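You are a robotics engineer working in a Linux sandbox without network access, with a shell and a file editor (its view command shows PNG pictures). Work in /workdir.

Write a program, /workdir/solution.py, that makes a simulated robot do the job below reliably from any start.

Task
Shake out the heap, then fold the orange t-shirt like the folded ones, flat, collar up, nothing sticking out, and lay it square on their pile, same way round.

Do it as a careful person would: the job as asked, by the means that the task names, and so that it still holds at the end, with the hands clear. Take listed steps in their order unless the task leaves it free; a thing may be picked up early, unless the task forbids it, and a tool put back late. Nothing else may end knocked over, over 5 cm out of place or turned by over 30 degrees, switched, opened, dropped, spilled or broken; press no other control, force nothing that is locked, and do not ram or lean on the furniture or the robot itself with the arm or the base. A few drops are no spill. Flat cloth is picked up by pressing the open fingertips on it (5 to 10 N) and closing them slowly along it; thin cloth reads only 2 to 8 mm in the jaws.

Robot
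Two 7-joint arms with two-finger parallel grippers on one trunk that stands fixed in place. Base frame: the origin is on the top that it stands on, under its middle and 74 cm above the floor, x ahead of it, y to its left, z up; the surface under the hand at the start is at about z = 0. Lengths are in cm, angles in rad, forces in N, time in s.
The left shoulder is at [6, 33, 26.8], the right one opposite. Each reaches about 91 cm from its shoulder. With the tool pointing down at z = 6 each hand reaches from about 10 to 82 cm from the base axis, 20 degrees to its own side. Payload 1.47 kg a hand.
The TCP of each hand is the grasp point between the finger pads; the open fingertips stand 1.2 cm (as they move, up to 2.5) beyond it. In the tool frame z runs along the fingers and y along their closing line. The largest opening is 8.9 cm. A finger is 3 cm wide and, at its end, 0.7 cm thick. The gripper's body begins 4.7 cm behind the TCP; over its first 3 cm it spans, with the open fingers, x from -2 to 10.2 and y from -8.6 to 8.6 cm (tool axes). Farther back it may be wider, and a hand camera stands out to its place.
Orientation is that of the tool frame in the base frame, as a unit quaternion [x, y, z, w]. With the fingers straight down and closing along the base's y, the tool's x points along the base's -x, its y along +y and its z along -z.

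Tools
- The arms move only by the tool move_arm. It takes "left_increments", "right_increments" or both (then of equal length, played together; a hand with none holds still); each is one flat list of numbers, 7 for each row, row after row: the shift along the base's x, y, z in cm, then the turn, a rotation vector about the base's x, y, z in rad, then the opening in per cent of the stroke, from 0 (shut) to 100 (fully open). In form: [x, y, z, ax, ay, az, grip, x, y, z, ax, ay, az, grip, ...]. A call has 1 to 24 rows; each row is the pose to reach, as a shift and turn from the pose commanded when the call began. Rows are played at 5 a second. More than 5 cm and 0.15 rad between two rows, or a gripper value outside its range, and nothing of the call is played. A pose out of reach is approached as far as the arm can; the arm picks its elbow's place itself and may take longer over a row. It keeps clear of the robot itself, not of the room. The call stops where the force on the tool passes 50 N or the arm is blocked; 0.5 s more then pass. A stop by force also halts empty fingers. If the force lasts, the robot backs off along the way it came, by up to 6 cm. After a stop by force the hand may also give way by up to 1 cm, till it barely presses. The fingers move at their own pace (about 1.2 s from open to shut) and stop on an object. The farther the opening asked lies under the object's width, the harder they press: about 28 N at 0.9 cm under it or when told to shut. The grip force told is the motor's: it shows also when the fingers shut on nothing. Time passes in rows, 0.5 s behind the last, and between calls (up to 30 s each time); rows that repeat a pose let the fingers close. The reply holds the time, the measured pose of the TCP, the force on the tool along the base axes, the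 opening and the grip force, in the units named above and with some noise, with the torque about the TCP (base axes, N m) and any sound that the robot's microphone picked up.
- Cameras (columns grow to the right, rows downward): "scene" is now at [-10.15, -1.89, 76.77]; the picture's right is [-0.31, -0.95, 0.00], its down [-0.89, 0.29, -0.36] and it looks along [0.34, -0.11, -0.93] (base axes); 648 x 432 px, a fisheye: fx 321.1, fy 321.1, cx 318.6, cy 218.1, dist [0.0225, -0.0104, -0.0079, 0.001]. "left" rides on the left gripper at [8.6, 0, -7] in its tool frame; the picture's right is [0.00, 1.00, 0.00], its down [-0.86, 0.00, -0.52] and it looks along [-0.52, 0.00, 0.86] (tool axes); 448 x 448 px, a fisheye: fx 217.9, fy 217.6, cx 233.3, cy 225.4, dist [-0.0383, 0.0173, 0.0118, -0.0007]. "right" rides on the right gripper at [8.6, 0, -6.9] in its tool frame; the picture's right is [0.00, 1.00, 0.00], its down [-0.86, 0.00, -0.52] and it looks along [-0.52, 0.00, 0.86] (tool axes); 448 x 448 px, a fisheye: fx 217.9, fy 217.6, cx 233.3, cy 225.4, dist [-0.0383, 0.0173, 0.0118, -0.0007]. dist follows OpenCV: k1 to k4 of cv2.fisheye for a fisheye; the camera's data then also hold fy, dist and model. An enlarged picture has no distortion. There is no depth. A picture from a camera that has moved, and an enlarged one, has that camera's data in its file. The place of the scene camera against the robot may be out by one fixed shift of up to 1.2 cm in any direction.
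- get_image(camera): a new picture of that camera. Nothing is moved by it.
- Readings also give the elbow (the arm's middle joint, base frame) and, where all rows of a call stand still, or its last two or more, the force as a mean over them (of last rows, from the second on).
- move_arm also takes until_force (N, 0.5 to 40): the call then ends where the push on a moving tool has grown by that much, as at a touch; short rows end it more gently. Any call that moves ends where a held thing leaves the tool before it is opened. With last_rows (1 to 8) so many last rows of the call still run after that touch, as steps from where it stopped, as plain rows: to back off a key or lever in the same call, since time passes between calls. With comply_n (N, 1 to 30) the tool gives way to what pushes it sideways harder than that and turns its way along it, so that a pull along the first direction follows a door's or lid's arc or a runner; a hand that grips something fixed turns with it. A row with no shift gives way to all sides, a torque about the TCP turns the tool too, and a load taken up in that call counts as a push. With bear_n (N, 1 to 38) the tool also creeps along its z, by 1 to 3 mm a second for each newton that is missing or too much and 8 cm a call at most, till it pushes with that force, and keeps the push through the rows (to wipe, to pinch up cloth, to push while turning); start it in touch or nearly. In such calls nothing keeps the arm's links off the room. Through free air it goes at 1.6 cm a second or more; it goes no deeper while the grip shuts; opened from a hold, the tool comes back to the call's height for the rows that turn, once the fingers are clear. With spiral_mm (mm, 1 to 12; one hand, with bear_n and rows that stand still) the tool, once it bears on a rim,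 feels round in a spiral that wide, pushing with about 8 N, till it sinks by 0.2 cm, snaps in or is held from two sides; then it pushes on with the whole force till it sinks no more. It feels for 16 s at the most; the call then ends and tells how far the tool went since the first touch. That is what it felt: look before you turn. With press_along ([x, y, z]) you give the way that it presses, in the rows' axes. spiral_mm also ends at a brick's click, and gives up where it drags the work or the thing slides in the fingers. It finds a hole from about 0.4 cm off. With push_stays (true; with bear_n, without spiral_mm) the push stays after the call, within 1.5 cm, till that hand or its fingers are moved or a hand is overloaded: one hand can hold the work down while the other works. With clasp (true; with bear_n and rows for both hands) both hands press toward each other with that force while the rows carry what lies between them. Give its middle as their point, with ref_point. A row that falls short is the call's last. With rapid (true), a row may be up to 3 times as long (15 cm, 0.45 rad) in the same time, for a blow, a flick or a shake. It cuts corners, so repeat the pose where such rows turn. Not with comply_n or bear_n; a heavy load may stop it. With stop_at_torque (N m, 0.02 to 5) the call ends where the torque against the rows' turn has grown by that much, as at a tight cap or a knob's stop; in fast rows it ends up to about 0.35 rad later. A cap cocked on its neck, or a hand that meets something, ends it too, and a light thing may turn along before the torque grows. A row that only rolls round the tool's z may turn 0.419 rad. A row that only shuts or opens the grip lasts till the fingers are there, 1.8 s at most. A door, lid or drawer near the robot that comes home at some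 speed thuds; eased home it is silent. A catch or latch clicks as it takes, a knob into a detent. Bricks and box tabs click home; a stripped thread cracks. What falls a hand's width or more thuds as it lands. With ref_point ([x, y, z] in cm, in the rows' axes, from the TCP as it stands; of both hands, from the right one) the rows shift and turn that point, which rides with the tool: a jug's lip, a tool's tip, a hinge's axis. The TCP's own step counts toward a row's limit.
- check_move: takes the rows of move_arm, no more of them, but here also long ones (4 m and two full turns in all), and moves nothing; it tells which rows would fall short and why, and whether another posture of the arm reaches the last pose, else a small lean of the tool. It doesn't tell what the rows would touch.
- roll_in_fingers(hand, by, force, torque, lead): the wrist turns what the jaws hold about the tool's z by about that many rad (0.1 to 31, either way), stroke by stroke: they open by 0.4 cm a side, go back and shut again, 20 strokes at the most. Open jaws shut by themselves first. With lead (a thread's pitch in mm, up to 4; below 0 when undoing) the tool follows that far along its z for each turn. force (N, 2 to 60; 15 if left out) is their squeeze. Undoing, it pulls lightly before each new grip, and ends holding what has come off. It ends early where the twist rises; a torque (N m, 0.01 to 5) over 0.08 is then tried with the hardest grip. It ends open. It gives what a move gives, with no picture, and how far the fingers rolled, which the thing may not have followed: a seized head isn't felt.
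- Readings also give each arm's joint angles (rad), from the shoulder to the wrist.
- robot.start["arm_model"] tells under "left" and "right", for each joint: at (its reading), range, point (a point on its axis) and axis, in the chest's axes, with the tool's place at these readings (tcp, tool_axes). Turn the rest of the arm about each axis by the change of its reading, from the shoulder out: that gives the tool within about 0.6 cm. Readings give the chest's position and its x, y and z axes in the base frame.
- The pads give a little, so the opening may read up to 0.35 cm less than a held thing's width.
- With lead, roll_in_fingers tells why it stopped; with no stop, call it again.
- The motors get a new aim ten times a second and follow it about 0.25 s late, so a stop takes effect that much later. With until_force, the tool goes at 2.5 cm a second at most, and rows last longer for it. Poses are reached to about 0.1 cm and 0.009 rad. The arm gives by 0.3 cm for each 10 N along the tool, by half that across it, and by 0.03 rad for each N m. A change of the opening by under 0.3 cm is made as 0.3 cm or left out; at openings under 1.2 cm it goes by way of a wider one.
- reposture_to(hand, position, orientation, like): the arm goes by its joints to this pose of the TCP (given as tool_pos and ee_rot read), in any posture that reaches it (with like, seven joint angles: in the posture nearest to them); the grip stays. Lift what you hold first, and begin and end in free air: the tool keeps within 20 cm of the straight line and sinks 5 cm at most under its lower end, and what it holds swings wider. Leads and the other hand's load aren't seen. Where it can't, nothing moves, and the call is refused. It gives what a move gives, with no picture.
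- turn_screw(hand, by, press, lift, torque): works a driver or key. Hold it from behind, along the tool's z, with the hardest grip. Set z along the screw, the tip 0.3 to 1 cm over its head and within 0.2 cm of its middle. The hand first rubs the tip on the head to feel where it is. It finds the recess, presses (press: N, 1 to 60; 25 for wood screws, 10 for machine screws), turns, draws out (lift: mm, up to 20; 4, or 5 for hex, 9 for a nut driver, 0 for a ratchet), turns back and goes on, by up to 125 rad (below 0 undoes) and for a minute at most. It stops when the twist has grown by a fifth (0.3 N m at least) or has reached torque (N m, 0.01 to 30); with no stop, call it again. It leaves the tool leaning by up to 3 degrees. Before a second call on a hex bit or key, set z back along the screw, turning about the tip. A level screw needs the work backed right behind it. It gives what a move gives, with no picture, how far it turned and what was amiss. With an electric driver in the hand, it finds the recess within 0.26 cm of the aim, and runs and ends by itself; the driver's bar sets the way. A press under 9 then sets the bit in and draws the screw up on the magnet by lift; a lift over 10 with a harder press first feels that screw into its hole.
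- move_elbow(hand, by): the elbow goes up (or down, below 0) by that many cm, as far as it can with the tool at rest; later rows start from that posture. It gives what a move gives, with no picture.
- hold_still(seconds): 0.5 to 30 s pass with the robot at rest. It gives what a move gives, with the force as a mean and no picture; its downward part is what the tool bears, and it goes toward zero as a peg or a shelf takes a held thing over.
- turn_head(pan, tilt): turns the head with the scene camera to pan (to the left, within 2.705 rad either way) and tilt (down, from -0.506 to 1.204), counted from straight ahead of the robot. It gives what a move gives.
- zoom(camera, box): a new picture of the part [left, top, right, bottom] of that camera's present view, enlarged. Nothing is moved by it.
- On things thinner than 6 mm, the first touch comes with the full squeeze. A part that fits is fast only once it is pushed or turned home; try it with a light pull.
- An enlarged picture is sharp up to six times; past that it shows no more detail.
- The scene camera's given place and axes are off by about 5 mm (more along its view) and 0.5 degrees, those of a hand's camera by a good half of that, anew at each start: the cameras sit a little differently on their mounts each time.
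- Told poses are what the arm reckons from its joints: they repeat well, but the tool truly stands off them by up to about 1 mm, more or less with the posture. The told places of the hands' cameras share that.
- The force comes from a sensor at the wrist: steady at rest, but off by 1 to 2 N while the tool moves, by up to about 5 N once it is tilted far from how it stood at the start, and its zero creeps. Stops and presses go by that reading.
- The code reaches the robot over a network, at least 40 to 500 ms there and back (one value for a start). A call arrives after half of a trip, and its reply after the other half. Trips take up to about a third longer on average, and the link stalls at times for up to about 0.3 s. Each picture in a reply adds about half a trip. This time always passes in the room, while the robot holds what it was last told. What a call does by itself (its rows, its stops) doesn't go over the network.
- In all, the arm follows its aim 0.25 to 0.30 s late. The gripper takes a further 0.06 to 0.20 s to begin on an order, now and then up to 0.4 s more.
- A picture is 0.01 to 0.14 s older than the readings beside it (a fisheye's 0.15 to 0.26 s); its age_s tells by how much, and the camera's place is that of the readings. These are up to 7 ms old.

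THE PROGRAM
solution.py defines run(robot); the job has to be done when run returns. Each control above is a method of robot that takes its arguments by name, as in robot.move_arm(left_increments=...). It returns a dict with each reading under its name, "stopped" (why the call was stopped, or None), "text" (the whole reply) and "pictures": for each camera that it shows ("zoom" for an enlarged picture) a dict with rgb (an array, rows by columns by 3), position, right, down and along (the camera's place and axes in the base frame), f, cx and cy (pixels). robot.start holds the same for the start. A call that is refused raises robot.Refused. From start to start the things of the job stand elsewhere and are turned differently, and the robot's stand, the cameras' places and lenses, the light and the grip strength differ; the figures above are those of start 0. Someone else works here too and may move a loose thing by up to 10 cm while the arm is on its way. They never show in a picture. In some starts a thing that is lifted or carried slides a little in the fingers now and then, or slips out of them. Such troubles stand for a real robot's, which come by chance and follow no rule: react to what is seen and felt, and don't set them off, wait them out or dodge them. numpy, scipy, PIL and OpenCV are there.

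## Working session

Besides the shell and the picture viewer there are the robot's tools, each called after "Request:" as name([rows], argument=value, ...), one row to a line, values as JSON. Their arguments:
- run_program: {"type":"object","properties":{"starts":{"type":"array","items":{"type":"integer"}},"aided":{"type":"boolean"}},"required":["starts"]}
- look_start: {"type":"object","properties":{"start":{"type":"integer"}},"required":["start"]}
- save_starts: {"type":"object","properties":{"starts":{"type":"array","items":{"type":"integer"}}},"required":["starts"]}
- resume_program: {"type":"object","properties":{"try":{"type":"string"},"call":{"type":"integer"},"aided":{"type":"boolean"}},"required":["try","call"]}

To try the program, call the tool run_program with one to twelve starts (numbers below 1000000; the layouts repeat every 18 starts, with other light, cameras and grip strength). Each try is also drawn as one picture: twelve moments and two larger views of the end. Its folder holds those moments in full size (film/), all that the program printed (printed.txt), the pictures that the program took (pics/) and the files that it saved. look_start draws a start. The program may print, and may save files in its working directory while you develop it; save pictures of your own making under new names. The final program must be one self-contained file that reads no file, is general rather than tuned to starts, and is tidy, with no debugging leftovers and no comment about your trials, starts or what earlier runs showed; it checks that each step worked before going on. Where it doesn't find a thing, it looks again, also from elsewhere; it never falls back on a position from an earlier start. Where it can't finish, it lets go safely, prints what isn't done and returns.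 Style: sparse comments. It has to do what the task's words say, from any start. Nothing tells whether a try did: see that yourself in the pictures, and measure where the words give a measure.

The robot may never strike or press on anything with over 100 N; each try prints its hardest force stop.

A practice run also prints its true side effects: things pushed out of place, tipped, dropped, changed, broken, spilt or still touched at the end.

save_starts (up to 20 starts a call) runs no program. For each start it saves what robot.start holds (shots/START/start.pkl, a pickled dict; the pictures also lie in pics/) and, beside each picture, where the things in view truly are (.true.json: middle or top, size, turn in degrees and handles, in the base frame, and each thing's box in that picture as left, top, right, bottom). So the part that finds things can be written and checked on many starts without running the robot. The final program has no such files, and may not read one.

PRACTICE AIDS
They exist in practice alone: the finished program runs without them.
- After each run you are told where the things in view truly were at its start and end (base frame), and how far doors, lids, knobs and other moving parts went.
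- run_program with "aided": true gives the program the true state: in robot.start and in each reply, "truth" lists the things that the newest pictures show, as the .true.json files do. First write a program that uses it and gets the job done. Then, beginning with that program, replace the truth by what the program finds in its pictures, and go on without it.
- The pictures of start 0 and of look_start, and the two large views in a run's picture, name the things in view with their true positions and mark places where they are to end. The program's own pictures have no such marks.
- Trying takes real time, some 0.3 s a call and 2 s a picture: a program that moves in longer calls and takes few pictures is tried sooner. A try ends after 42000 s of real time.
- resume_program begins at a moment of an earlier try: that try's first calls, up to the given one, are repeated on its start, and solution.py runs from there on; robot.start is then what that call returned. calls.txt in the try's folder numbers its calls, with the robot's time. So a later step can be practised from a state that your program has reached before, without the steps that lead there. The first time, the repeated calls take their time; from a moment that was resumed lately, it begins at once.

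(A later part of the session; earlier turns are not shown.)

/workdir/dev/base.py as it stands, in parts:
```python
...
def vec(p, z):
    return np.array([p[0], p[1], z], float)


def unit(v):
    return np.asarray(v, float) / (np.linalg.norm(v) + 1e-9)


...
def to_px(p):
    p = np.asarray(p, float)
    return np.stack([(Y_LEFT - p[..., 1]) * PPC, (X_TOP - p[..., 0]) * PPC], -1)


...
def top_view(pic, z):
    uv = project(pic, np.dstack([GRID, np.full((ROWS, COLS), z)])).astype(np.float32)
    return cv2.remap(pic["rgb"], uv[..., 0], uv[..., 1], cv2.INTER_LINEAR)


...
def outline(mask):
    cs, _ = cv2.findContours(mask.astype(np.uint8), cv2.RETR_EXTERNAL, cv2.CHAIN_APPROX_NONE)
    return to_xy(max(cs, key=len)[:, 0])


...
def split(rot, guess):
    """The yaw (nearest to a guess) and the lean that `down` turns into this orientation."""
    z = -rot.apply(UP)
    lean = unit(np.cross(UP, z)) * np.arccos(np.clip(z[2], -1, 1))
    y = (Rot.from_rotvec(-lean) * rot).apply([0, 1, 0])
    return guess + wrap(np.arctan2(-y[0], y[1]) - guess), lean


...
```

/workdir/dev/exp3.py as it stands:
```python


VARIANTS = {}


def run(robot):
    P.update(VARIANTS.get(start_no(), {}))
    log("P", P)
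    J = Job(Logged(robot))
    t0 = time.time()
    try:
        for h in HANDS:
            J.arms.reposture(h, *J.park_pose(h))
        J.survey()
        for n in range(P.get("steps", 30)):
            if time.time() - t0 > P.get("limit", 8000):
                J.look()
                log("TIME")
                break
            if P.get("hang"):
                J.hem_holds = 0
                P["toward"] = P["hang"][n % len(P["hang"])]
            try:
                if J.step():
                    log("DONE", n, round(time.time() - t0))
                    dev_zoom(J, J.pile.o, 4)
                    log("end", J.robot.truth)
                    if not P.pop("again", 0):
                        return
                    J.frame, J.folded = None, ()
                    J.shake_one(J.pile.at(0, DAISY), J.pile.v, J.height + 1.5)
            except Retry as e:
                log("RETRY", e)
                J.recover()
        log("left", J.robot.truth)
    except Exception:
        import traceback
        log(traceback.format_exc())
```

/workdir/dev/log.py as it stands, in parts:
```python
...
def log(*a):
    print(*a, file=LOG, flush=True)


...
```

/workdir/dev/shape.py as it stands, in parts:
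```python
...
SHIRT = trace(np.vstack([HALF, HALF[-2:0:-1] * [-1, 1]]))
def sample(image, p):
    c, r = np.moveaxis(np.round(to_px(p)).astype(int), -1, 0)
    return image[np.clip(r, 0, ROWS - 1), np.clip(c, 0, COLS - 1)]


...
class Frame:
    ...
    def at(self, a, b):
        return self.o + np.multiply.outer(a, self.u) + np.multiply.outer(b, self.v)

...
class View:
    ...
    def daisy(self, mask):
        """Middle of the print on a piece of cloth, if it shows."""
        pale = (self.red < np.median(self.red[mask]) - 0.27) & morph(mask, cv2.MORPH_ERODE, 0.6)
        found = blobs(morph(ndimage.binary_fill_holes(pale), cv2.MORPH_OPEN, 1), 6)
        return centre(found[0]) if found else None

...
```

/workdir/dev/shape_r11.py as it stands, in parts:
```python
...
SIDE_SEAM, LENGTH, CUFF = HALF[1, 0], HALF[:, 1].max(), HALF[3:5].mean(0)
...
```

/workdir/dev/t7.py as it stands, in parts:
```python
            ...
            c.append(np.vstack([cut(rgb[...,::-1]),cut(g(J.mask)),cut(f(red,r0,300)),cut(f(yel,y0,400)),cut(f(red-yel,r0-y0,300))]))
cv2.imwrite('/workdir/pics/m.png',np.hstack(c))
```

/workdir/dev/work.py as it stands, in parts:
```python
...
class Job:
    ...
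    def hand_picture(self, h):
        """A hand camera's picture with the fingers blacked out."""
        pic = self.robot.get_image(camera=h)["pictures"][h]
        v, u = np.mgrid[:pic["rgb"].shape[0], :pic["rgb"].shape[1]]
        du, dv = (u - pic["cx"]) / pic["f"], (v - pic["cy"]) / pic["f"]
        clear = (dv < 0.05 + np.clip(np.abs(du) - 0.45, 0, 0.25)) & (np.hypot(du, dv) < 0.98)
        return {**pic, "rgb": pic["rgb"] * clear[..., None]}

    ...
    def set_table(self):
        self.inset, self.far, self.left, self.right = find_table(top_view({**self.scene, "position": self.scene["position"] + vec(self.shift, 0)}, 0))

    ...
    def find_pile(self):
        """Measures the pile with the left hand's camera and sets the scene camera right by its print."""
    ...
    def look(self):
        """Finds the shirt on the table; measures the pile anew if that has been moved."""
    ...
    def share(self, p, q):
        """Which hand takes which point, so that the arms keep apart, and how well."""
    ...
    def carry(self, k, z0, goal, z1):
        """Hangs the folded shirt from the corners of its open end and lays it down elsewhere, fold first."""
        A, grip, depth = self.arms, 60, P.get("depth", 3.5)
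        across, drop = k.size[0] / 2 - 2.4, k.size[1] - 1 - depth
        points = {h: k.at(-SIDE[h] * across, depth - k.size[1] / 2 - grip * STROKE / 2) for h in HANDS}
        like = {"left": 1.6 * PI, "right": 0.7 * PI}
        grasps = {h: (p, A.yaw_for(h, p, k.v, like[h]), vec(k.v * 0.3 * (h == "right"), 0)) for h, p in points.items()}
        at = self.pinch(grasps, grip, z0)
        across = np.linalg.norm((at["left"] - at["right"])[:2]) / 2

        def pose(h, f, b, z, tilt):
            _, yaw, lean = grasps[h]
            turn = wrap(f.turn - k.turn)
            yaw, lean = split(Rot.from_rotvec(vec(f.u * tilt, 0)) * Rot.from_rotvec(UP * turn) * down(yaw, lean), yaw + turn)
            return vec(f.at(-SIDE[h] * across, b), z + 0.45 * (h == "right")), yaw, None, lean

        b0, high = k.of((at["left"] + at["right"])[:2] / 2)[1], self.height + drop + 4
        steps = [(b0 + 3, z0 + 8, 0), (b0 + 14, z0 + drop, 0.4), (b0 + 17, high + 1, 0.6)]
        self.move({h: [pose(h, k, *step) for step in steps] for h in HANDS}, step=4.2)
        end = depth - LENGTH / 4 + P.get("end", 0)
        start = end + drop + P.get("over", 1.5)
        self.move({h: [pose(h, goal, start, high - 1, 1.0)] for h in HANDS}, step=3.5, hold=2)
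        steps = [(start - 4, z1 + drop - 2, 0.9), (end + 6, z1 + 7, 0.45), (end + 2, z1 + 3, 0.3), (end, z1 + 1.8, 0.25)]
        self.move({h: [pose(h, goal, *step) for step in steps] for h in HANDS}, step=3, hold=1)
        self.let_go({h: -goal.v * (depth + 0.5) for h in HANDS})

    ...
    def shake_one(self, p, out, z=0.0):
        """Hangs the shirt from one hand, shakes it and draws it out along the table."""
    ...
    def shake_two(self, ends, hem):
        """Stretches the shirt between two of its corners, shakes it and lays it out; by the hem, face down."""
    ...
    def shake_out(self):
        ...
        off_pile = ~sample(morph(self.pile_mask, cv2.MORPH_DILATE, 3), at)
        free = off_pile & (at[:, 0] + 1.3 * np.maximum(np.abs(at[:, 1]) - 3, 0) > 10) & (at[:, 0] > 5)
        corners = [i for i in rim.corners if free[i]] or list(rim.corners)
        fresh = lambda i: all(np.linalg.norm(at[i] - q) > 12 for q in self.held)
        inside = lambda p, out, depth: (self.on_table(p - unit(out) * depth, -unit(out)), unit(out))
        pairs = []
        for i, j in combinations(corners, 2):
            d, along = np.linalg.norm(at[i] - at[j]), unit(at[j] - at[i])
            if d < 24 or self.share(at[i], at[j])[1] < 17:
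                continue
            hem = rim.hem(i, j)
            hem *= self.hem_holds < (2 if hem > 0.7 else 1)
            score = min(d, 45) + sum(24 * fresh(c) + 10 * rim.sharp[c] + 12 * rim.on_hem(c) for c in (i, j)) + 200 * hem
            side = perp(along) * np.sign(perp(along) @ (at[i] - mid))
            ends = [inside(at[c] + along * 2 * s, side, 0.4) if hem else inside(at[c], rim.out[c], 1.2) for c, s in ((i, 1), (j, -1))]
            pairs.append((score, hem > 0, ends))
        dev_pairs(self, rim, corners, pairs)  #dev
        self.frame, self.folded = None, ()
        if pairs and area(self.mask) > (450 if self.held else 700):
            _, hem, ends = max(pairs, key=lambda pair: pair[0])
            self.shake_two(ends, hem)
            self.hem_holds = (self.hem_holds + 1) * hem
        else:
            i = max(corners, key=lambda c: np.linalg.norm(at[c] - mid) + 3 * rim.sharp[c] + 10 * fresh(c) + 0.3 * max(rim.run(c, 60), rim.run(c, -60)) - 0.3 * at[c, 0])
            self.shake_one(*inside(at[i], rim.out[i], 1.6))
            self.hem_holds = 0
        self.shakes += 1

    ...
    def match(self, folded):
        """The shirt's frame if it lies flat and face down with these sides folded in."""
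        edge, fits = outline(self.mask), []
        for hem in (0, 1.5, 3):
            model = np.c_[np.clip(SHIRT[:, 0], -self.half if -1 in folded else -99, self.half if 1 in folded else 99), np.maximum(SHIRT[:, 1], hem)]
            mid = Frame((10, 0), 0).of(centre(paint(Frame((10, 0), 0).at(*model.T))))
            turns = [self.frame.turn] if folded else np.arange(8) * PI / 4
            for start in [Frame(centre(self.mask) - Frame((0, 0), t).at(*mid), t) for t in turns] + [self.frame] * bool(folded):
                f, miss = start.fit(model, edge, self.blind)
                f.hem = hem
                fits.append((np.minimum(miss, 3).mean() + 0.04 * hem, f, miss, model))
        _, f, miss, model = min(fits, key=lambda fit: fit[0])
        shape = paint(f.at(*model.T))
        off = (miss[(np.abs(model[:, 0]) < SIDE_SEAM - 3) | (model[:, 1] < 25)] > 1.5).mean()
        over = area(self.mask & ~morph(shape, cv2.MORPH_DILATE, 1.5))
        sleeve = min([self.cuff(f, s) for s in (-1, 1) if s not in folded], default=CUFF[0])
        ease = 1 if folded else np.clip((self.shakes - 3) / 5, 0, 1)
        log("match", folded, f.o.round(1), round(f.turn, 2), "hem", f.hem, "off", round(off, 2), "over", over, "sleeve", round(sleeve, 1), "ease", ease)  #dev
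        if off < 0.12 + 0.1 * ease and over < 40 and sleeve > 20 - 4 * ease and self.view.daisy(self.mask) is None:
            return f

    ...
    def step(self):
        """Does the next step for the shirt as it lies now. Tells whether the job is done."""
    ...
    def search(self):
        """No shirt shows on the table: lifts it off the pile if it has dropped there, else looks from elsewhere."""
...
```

```bash
cd /workdir/dev; cat > build.sh <<'E'
#!/bin/sh
cd /workdir; cat dev/base.py dev/log.py dev/shape.py dev/work.py dev/exp3.py > solution.py
E
chmod +x build.sh; ./build.sh
cat > replay.py <<'E'
"""Rebuilds a Job at each look of a recorded try."""
import sys,json,glob,cv2,re,ast,os,numpy as np
os.makedirs('/tmp/rep_start0',exist_ok=True); os.chdir('/tmp/rep_start0')
sys.path.insert(0,'/workdir'); import solution as S
S.dev_look=lambda *a:None
LINES=[]
S.log=lambda *a:LINES.append(' '.join(map(str,a)))
def load(f):
    p=json.load(open(f[:-4]+'.json')); p['rgb']=cv2.imread(f)[...,::-1].copy(); return p
def looks(rnd,s):
    d=glob.glob(f'/workdir/runs/{rnd:03d}_*start{s}')[0]
    files=[f for f in sorted(glob.glob(d+'/pics/*.png')) if '/000_' not in f]; k=0; seq=[]
    for l in open(d+'/log.txt'):
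        if l[0]=='#' and re.search(r':(get_image|zoom) ',l): seq.append(('pic',files[k])); k+=1
        elif l[0]=='#': seq.append(('move',None))
        elif l.startswith('look '): seq.append(('look',l))
    pics=[f for t,f in seq if t=='pic']
    import pickle
    st=pickle.load(open(f'/workdir/shots/{s%18}/start.pkl','rb'))
    q=[]; hp=pics[2:4]
    class R:
        start=st
        def zoom(self,**k): return {'pictures':{'zoom':load(q.pop(0))}}
        def get_image(self,camera): return {'pictures':{camera:load(hp.pop(0))}}
    J=S.Job(R()); J.scene=load(pics[0]); J.set_table(); q.append(pics[1])
    J.from_above=lambda pts:[J.hand_picture('left') for p in pts]
    assert J.find_pile(),'no pile'; n=0
    J.find_pile=lambda:LINES.append('PILE MOVED') and False
    J.hp,J.seq=hp,seq
    for i,(t,l) in enumerate(seq):
        if t=='look':
            n+=1; q[:]=[seq[i-1][1]]; J.look(); q[:]=[seq[i+1][1] if i+1<len(seq) and seq[i+1][0]=='pic' and 'zoom' in seq[i+1][1] else seq[i-1][1]]*3
            J.pic={**load(seq[i-1][1])}; J.pic['position']=np.array(J.pic['position'])+S.vec(J.shift,0); J.i=i
            m=re.search(r'\{.*\}',l)
            yield n,J,ast.literal_eval(m[0]) if m else None
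E
cat > t8.py <<'E'
"""t8.py ROUND starts: what the present code decides at each recorded look"""
from replay import *
import multiprocessing as mp
rnd=int(sys.argv[1])
def one(s):
    out,ims=[],[]
    for n,J,t in looks(rnd,s):
        act=[]
        im=S.top_view(J.pic,0.4)[...,::-1].copy(); px=lambda p:S.to_px(p).astype(int)
        def pairs(J,rim,corners,pairs):
            for p in rim.edge[rim.stitched][::3]: cv2.circle(im,px(p),2,(0,255,255),-1)
            for i in corners: cv2.line(im,px(rim.edge[i]),px(rim.edge[i]+S.unit(rim.out[i])*3),(255,0,0),2)
        S.dev_pairs=pairs
        def two(ends,hem):
            act.append(f'two hem={hem}')
            for p,_ in ends: cv2.circle(im,px(p),8,(0,255,0) if hem else (255,255,255),3)
            J.held=[p for p,_ in ends]
        def one_(p,out,z=0): act.append('one'); cv2.circle(im,px(p),8,(255,0,255),3); J.held=[np.array([38,-42])]
        def side(f,s_):
            act.append(f'side {s_}'); J.frame,J.folded=f,(*J.folded,s_)
            for p in f.at(*S.SHIRT.T): cv2.circle(im,px(p),1,(0,255,0),-1)
        J.shake_two,J.shake_one,J.fold_side=two,one_,side
        J.fold_half=lambda f:act.append('half'); J.tow=lambda k:act.append('tow'); J.carry=lambda *a:act.append('carry'); J.search=lambda:act.append('search'); J.laid=None
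        J.look=lambda:None; J.hem_holds=0
        J.step(); del J.look
        if J.mask is not None: cv2.polylines(im,[px(S.outline(J.mask))],True,(255,255,0),1)
        out.append(f'{s}.{n} {act} | '+' | '.join(LINES)); LINES.clear()
        im=cv2.resize(im[20:400,160:660],(330,250),interpolation=cv2.INTER_AREA); cv2.putText(im,f'{s}.{n} {act}',(4,14),0,0.45,(255,255,0),1); ims.append(im)
    return out,ims
res=mp.Pool(6).map(one,[int(v) for v in sys.argv[2].split(',')])
for o,_ in res: print('\n'.join(l[:330] for l in o))
a=sum((i for _,i in res),[]); a+=[a[0]*0]*(-len(a)%7)
cv2.imwrite('/workdir/pics/m.png',np.vstack([np.hstack(a[i:i+7]) for i in range(0,len(a),7)]))
E
nproc; time python t8.py 11 55,58,60,64,73,63,61
```

```text
2
55.1 ['one'] | pile [42.95408015 39.8361883 ] 85.60380040538615 [20.7108967  22.43141746] 3.3104309721809635 shift [-0.863299   -1.03446427] table 60.67094188376753 66.64185837728652 -58.03331462985823 | match () [ 64.1 -46.2] 2.9 hem 1.5 off 0.2 over 0.16 sleeve 25.2 ease 0.0
55.2 ['two hem=False'] | match () [ 60.7 -26.9] 3.19 hem 0 off 0.41 over 5.24 sleeve 15.0 ease 0.0
55.3 ['two hem=True'] | match () [69.6 19.9] 4.01 hem 0 off 0.26 over 1.04 sleeve 25.2 ease 0.0
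55.4 ['two hem=False'] | match () [ 4.4 -4.7] 0.02 hem 3 off 0.24 over 0.08 sleeve 20.9 ease 0.0
55.5 ['side -1'] | match () [19.9 -4.3] 0.0 hem 0 off 0.02 over 0.0 sleeve 25.2 ease 0.2
58.1 ['one'] | pile [37.56872645 43.95421074] 86.64052824561504 [20.61737495 22.69953199] 3.698717590682142 shift [-0.87249032 -1.50541533] table 57.22004008016034 72.14951557999478 -55.45900572326341 | match () [ 57.2 -45.2] 2.79 hem 0 off 0.3 over 0.24 sleeve 25.2 ease 0.0
58.2 ['two hem=False'] | match () [ 10.2 -49.2] 0.54 hem 0 off 0.31 over 0.0 sleeve 15.0 ease 0.0
58.3 ['two hem=False'] | match () [ 21.7 -28.1] 0.72 hem 1.5 off 0.47 over 3.96 sleeve 24.9 ease 0.0
58.4 ['two hem=False'] | match () [68.7 17. ] 4.07 hem 0 off 0.21 over 10.32 sleeve 23.2 ease 0.0
60.1 ['one'] | pile [46.1485722  29.36696395] 91.2494451062719 [20.70983754 22.37766565] 3.4958810402354654 shift [-1.55928954 -0.68408819] table 65.45090180360724 57.03317248344743 -68.16181498522424 | match () [ 23.5 -28.6] 5.34 hem 3 off 0.29 over 0.0 sleeve 25.2 ease 0.0
60.2 ['two hem=False'] | match () [ 22.9 -65.5] 1.57 hem 0 off 0.45 over 2.12 sleeve 19.0 ease 0.0
60.3 ['two hem=False'] | match () [48.3  9.9] 4.71 hem 0 off 0.39 over 0.24 sleeve 21.1 ease 0.0
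60.4 ['two hem=False'] | match () [ 25.4 -28.2] 0.71 hem 0 off 0.36 over 67.48 sleeve 18.2 ease 0.0
60.5 ['two hem=True'] | match () [79.4 -7.5] 3.23 hem 3 off 0.16 over 47.68 sleeve 19.2 ease 0.2
60.6 ['two hem=False'] | match () [43.8 22.4] 4.81 hem 0 off 0.51 over 33.36 sleeve 25.2 ease 0.4
64.1 ['one'] | pile [39.53617119 34.93218361] 85.19863989428727 [20.69757373 22.51549338] 3.5778041760588666 shift [-1.11666303  0.53347247] table 61.97098810242806 61.037983017244606 -64.79979800246886 | match () [ 59.3 -56.8] 2.64 hem 0 off 0.35 over 4.0 sleeve 25.1 ease 0.0
64.2 ['two hem=False'] | match () [ 61.9 -27.3] 3.08 hem 0 off 0.49 over 5.24 sleeve 16.1 ease 0.0
64.3 ['two hem=True'] | match () [18.5 -5.7] -0.15 hem 0 off 0.02 over 0.0 sleeve 17.7 ease 0.0
64.4 ['two hem=True'] | match () [ 64.4 -16.2] 2.49 hem 0 off 0.41 over 4.56 sleeve 15.0 ease 0.0
64.5 ['two hem=False'] | match () [41.6 24.3] 4.67 hem 0 off 0.58 over 88.56 sleeve 25.2 ease 0.2
73.1 ['one'] | pile [43.08941814 39.74594164] 84.48716212585963 [20.76224328 22.54339871] 3.8637022897884714 shift [ 0.4060941  -0.32718106] table 61.91424908394959 66.59277297721918 -59.00933596583127 | match () [ 66.4 -45.6] 2.94 hem 1.5 off 0.2 over 0.24 sleeve 25.2 ease 0.0
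73.2 ['two hem=False'] | match () [ 21.4 -60.4] 1.45 hem 0 off 0.22 over 0.0 sleeve 15.0 ease 0.0
73.3 ['two hem=False'] | match () [ 20.8 -60.3] 1.43 hem 0 off 0.22 over 0.28 sleeve 15.0 ease 0.0
73.4 ['side -1'] | match () [44. 23.] 4.89 hem 3 off 0.11 over 0.0 sleeve 23.5 ease 0.0
73.5 ['two hem=True'] | match (-1,) [47.1 24.2] 4.75 hem 3 off 0.33 over 158.64 sleeve 25.2 ease 1 | match () [48.4 20.6] 4.53 hem 1.5 off 0.31 over 27.88 sleeve 25.2 ease 0.0
73.6 ['two hem=True'] | match () [ 44.5 -29.8] 1.55 hem 1.5 off 0.34 over 0.0 sleeve 20.8 ease 0.2
63.1 ['side 1'] | pile [46.25141015 38.41380342] 70.64185868311051 [20.32736225 22.23358735] 3.291185288848874 shift [-1.02490492 -1.17658788] table 66.4347852632717 66.19728425541466 -59.91504881607005 | match () [62.  -7.6] 3.09 hem 0 off 0.0 over 0.0 sleeve 25.2 ease 0.0
63.2 ['two hem=True'] | match (1,) [67.1  1.1] 3.09 hem 0 off 0.44 over 272.24 sleeve 22.6 ease 1 | match () [ 60.8 -18.3] 2.41 hem 1.5 off 0.28 over 14.28 sleeve 23.7 ease 0.0
63.3 ['two hem=True'] | match () [10.4 -5.6] 0.05 hem 1.5 off 0.08 over 0.0 sleeve 23.5 ease 0.0
63.4 ['two hem=False'] | match () [12.  -4.9] -0.02 hem 1.5 off 0.0 over 0.0 sleeve 22.1 ease 0.0
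63.5 ['two hem=False'] | match () [59.9  8.3] 3.72 hem 0 off 0.62 over 16.68 sleeve 15.0 ease 0.0
63.6 ['two hem=False'] | match () [ 59.  -10.5] 2.49 hem 0 off 0.68 over 0.0 sleeve 25.2 ease 0.2
63.7 ['two hem=False'] | match () [ 61.3 -12.3] 2.43 hem 0 off 0.67 over 0.52 sleeve 24.9 ease 0.4
61.1 ['side 1'] | pile [44.97231842 39.12608332] 97.54571199901649 [20.75768151 22.66237209] 3.4988174689372507 shift [-1.51487486 -1.19245998] table 65.88178614692048 67.10668462200279 -58.59568043537514 | match () [62.1 -2.5] 3.24 hem 0 off 0.0 over 0.0 sleeve 25.2 ease 0.0
61.2 ['side 1'] | match (1,) [65.5 -3.9] 3.14 hem 0 off 0.37 over 304.16 sleeve 21.5 ease 1 | match () [65.7 -4. ] 3.14 hem 0 off 0.0 over 0.0 sleeve 21.3 ease 0.0
61.3 ['side -1'] | match (1,) [66.3  0.8] 3.16 hem 0 off 0.0 over 0.0 sleeve 22.0 ease 1
61.4 ['half'] | match (1, -1) [66.8 -0.3] 3.16 hem 0 off 0.03 over 0.0 sleeve 25.1 ease 1
61.5 ['tow'] | packet [52.7 -0.5] -3.13 [21.1 24. ] bulge 1.1 dent 0.4 spot [-0.8  3.4]
61.6 ['one'] | packet [40.7 -3. ] -1.56 [13.8 19.5] bulge 5.7 dent 0.8 spot [-2.8  4.7] | match (1, -1) [67.1 -5. ] 3.03 hem 0 off 0.62 over 32.48 sleeve 25.1 ease 1 | match (1,) [70.3  0.7] 3.18 hem 0 off 0.56 over 0.2 sleeve 15.0 ease 1
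real	0m21.251s
user	0m33.402s
sys	0m1.652s
```

View /workdir/pics/m.png

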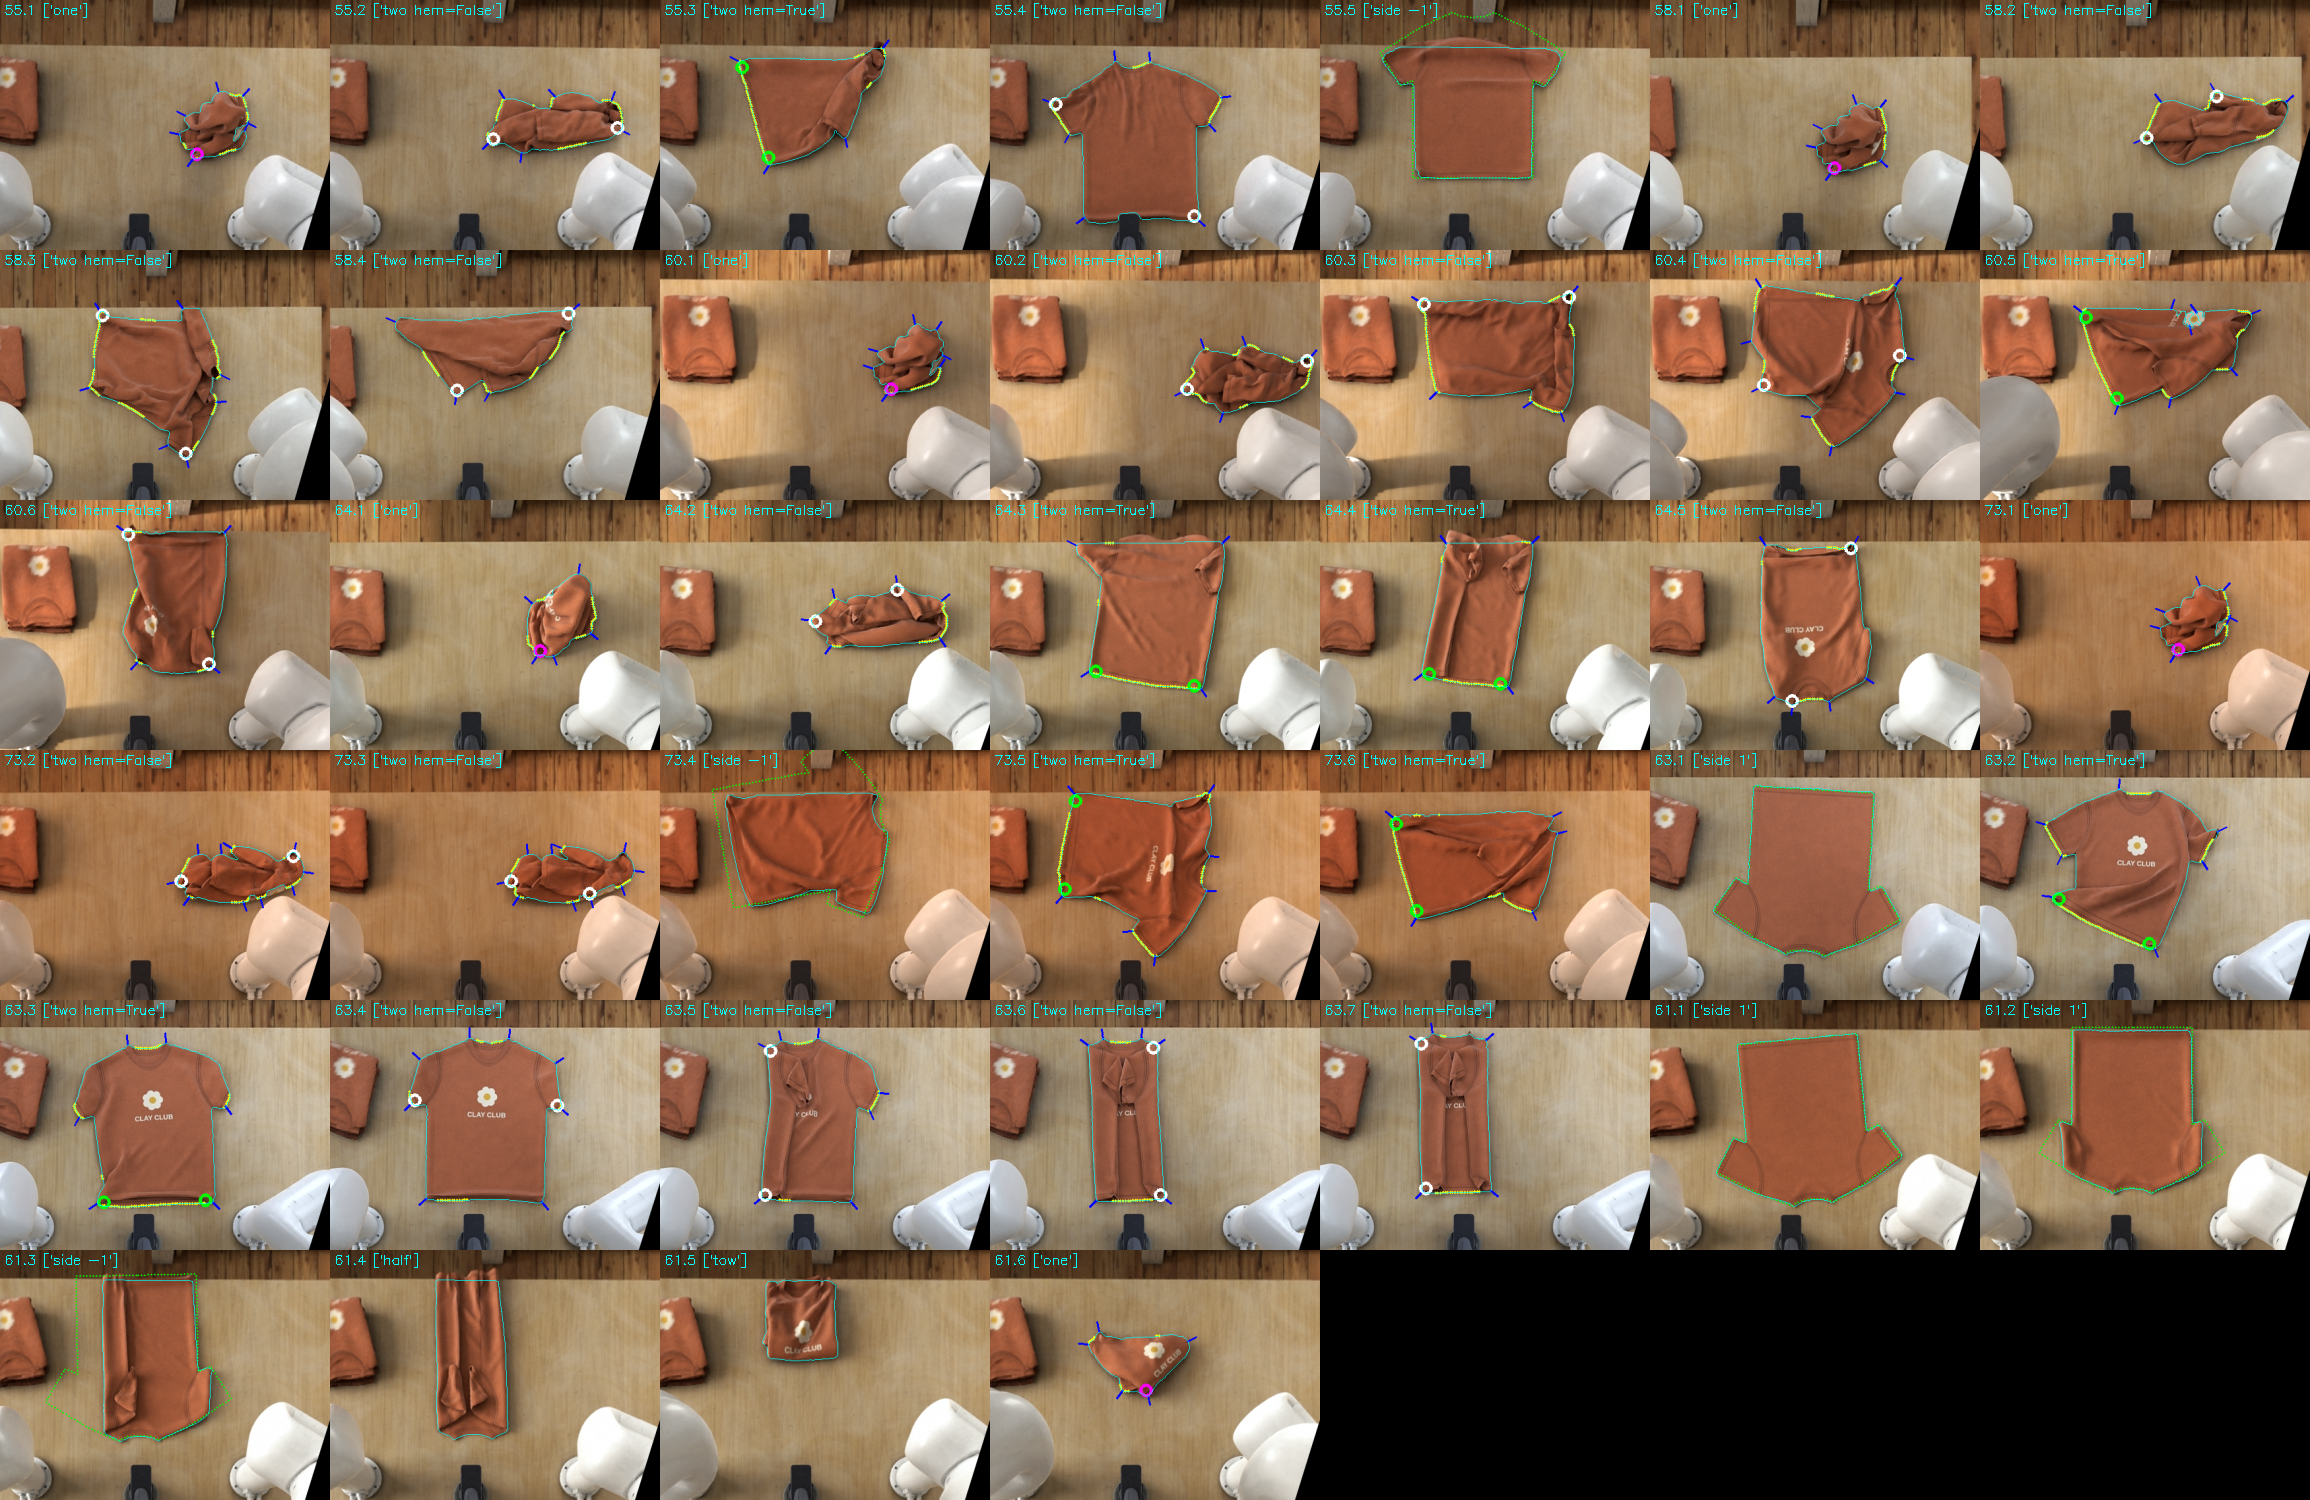

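```bash
cd /workdir/dev; python - <<'E'
s=open('work.py').read()
s=s.replace('''            if d < 24 or self.share(at[i], at[j])[1] < 17:
                continue
            hem = rim.hem(i, j)
''','''            if d < 24 or self.share(at[i], at[j])[1] < 15:
                continue
            hem = max(rim.hem(i, j), 0.8 * (self.hem_holds > 0 and 31 < d < 39.5 and not fresh(i) and not fresh(j)))
''')
s=s.replace('''            _, hem, ends = max(pairs, key=lambda pair: pair[0])
            self.shake_two(ends, hem)
            self.hem_holds = (self.hem_holds + 1) * hem
''','''            _, hem, ends = max(pairs, key=lambda pair: pair[0])
            self.held, self.hem_holds = [p for p, _ in ends], (self.hem_holds + 1) * hem
            self.shake_two(ends, hem)
''')
s=s.replace('''            self.shake_one(*inside(at[i], rim.out[i], 1.6))
            self.hem_holds = 0
''','''            self.held, self.hem_holds = [at[i]], 0
            self.shake_one(*inside(at[i], rim.out[i], 1.6))
''')
s=s.replace('''        if off < 0.12 + 0.1 * ease and over < 40 and sleeve > 20 - 4 * ease and self.view.daisy(self.mask) is None:
''','''        handy = abs(f.v[1]) < 0.55 and sample(self.inset, f.at(0, np.array([6.5, LENGTH - 6]))).min() > 0
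        if handy and off < 0.12 + 0.1 * ease and over < 40 and sleeve > 20 - 4 * ease and self.view.daisy(self.mask) is None:
''')
s=s.replace('P.get("end", 0)','P.get("end", -0.5)')
open('work.py','w').write(s)
E
./build.sh; python t8.py 11 54,56,57,59,70 | cut -c1-260
```

```text
54.1 ['side 1'] | pile [45.82335978 37.71381035] 75.33217163280032 [20.49891061 22.7354184 ] 3.9018712201243835 shift [-0.51912028 -0.22985235] table 66.96192384769542 66.10013092432574 -58.38924176111922 | match () [58.5 -3.7] 3.15 hem 0 off 0.02 over 0.0 sle
54.2 ['side -1'] | match (1,) [58.6  0.5] 3.15 hem 0 off 0.0 over 0.0 sleeve 24.6 ease 1
54.3 ['side -1'] | match (1, -1) [58.9 -0.9] 3.16 hem 0 off 0.3 over 337.72 sleeve 25.1 ease 1 | match (1,) [58.9 -0.7] 3.16 hem 0 off 0.0 over 0.0 sleeve 24.0 ease 1
54.4 ['side -1'] | match (1, -1) [59.6 -2.2] 3.14 hem 0 off 0.3 over 343.36 sleeve 25.1 ease 1 | match (1,) [59.6 -2. ] 3.15 hem 0 off 0.0 over 0.0 sleeve 24.0 ease 1
54.5 ['half'] | match (1, -1) [60.4 -2.8] 3.14 hem 0 off 0.0 over 0.0 sleeve 25.1 ease 1
54.6 ['one'] | packet [47.4 -1.5] 3.12 [23.9 21.9] bulge 3.4 dent 1.4 spot [1.4 5.4] | match (1, -1) [74.1 -5.9] 3.04 hem 0 off 0.45 over 37.28 sleeve 25.1 ease 1 | match (1,) [75.3  9. ] 3.44 hem 0 off 0.37 over 0.0 sleeve 15.0 ease 1
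54.7 ['two hem=False'] | match () [40.7 33.8] 5.22 hem 0 off 0.35 over 1.28 sleeve 24.9 ease 0.0
54.8 ['two hem=True'] | match () [46.1 33.3] 4.6 hem 0 off 0.6 over 6.92 sleeve 16.8 ease 0.0
56.1 ['side 1'] | pile [44.21888015 40.16754974] 73.62816829487555 [20.53517764 22.71343436] 3.9978222330088933 shift [-0.81729509 -0.62557869] table 67.27575223388814 66.38321176074517 -58.390363969625575 | match () [64.3 -4.1] 3.11 hem 0 off 0.0 over 0.0 sle
56.2 ['side -1'] | match (1,) [65.  -1.5] 3.1 hem 0 off 0.0 over 0.0 sleeve 24.9 ease 1
56.3 ['half'] | match (1, -1) [66.  -1.9] 3.11 hem 0 off 0.01 over 0.0 sleeve 25.1 ease 1
56.4 ['tow'] | packet [53.3 -2.1] 3.12 [21.6 24.6] bulge 0.9 dent 0.7 spot [0.9 3.7]
56.5 ['carry'] | packet [43.5 -6.9] -0.59 [21.4 22.6] bulge 2.2 dent 0.5 spot [0.3 6.1]
57.1 ['side 1'] | pile [46.83064577 38.91146191] 77.27491433678661 [20.46828471 22.65006796] 3.6460952700306626 shift [-1.73743916 -0.3823465 ] table 66.37468889201642 66.2111996408933 -59.22973852541802 | match () [63.2 -3.2] 3.13 hem 0 off 0.0 over 0.0 sleev
57.2 ['side -1'] | match (1,) [64.   0.1] 3.14 hem 0 off 0.02 over 0.0 sleeve 25.2 ease 1
57.3 ['side -1'] | match (1, -1) [64.9 -0.8] 3.15 hem 0 off 0.31 over 371.08 sleeve 25.1 ease 1 | match (1,) [64.8 -0.7] 3.15 hem 0 off 0.0 over 0.0 sleeve 24.4 ease 1
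57.4 ['half'] | match (1, -1) [65.7 -3. ] 3.1 hem 0 off 0.04 over 0.0 sleeve 25.1 ease 1
57.5 ['tow'] | packet [52.3 -1.7] -3.16 [21.4 24. ] bulge 0.9 dent 0.5 spot [-0.1  3.6]
57.6 ['carry'] | packet [ 42.1 -10.7] -0.15 [21.1 23.9] bulge 1.2 dent 1.0 spot [-0.6  6.4]
59.1 ['side 1'] | pile [47.53504938 40.20773257] 91.0258975127505 [20.61408418 22.34605361] 3.6662566902197335 shift [-0.5313749  -0.43725457] table 66.8130791580435 66.78995249317325 -59.14895927493708 | match () [61.8 -2.6] 3.15 hem 0 off 0.0 over 0.0 sleeve
59.2 ['side -1'] | match (1,) [62.1 -0.5] 3.15 hem 0 off 0.0 over 0.0 sleeve 25.0 ease 1
59.3 ['half'] | match (1, -1) [62.9 -1.6] 3.16 hem 0 off 0.0 over 0.0 sleeve 25.1 ease 1
59.4 ['tow'] | packet [49.3 -2.2] -3.12 [21.2 24. ] bulge 1.6 dent 0.5 spot [0.1 4.2]
59.5 ['one'] | packet [41.1 -7.2] -0.92 [15.3 16. ] bulge 6.7 dent 0.7 spot [-0.4  3.8] | match (1, -1) [68.  -5.7] 3.15 hem 0 off 0.63 over 36.44 sleeve 25.1 ease 1 | match (1,) [70.4 -4.3] 3.05 hem 0 off 0.57 over 0.0 sleeve 15.0 ease 1
59.6 ['two hem=False'] | match () [ 47.2 -52.9] 2.21 hem 0 off 0.62 over 0.0 sleeve 20.7 ease 0.0
70.1 ['side -1'] | pile [42.93630633 42.21379377] 88.05020160248844 [20.42785908 22.55581849] 3.7604435698661796 shift [-0.97726722  0.7412033 ] table 61.30917211590127 71.57282010997643 -53.54018628661206 | match () [56.5 -4.4] 2.98 hem 0 off 0.02 over 0.0 sl
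70.2 ['side 1'] | match (-1,) [57.1 -7.2] 2.98 hem 0 off 0.0 over 0.0 sleeve 25.2 ease 1
70.3 ['half'] | match (-1, 1) [57.6 -7.8] 3.01 hem 0 off 0.0 over 0.0 sleeve 25.1 ease 1
70.4 ['tow'] | packet [44.1 -6.9] 3.0 [20.8 24. ] bulge 1.2 dent 0.3 spot [0.2 3.4]
70.5 ['carry'] | packet [43.9 -4.8] -0.34 [20.6 23.1] bulge 1.6 dent 0.6 spot [-0.2  6.4]
```

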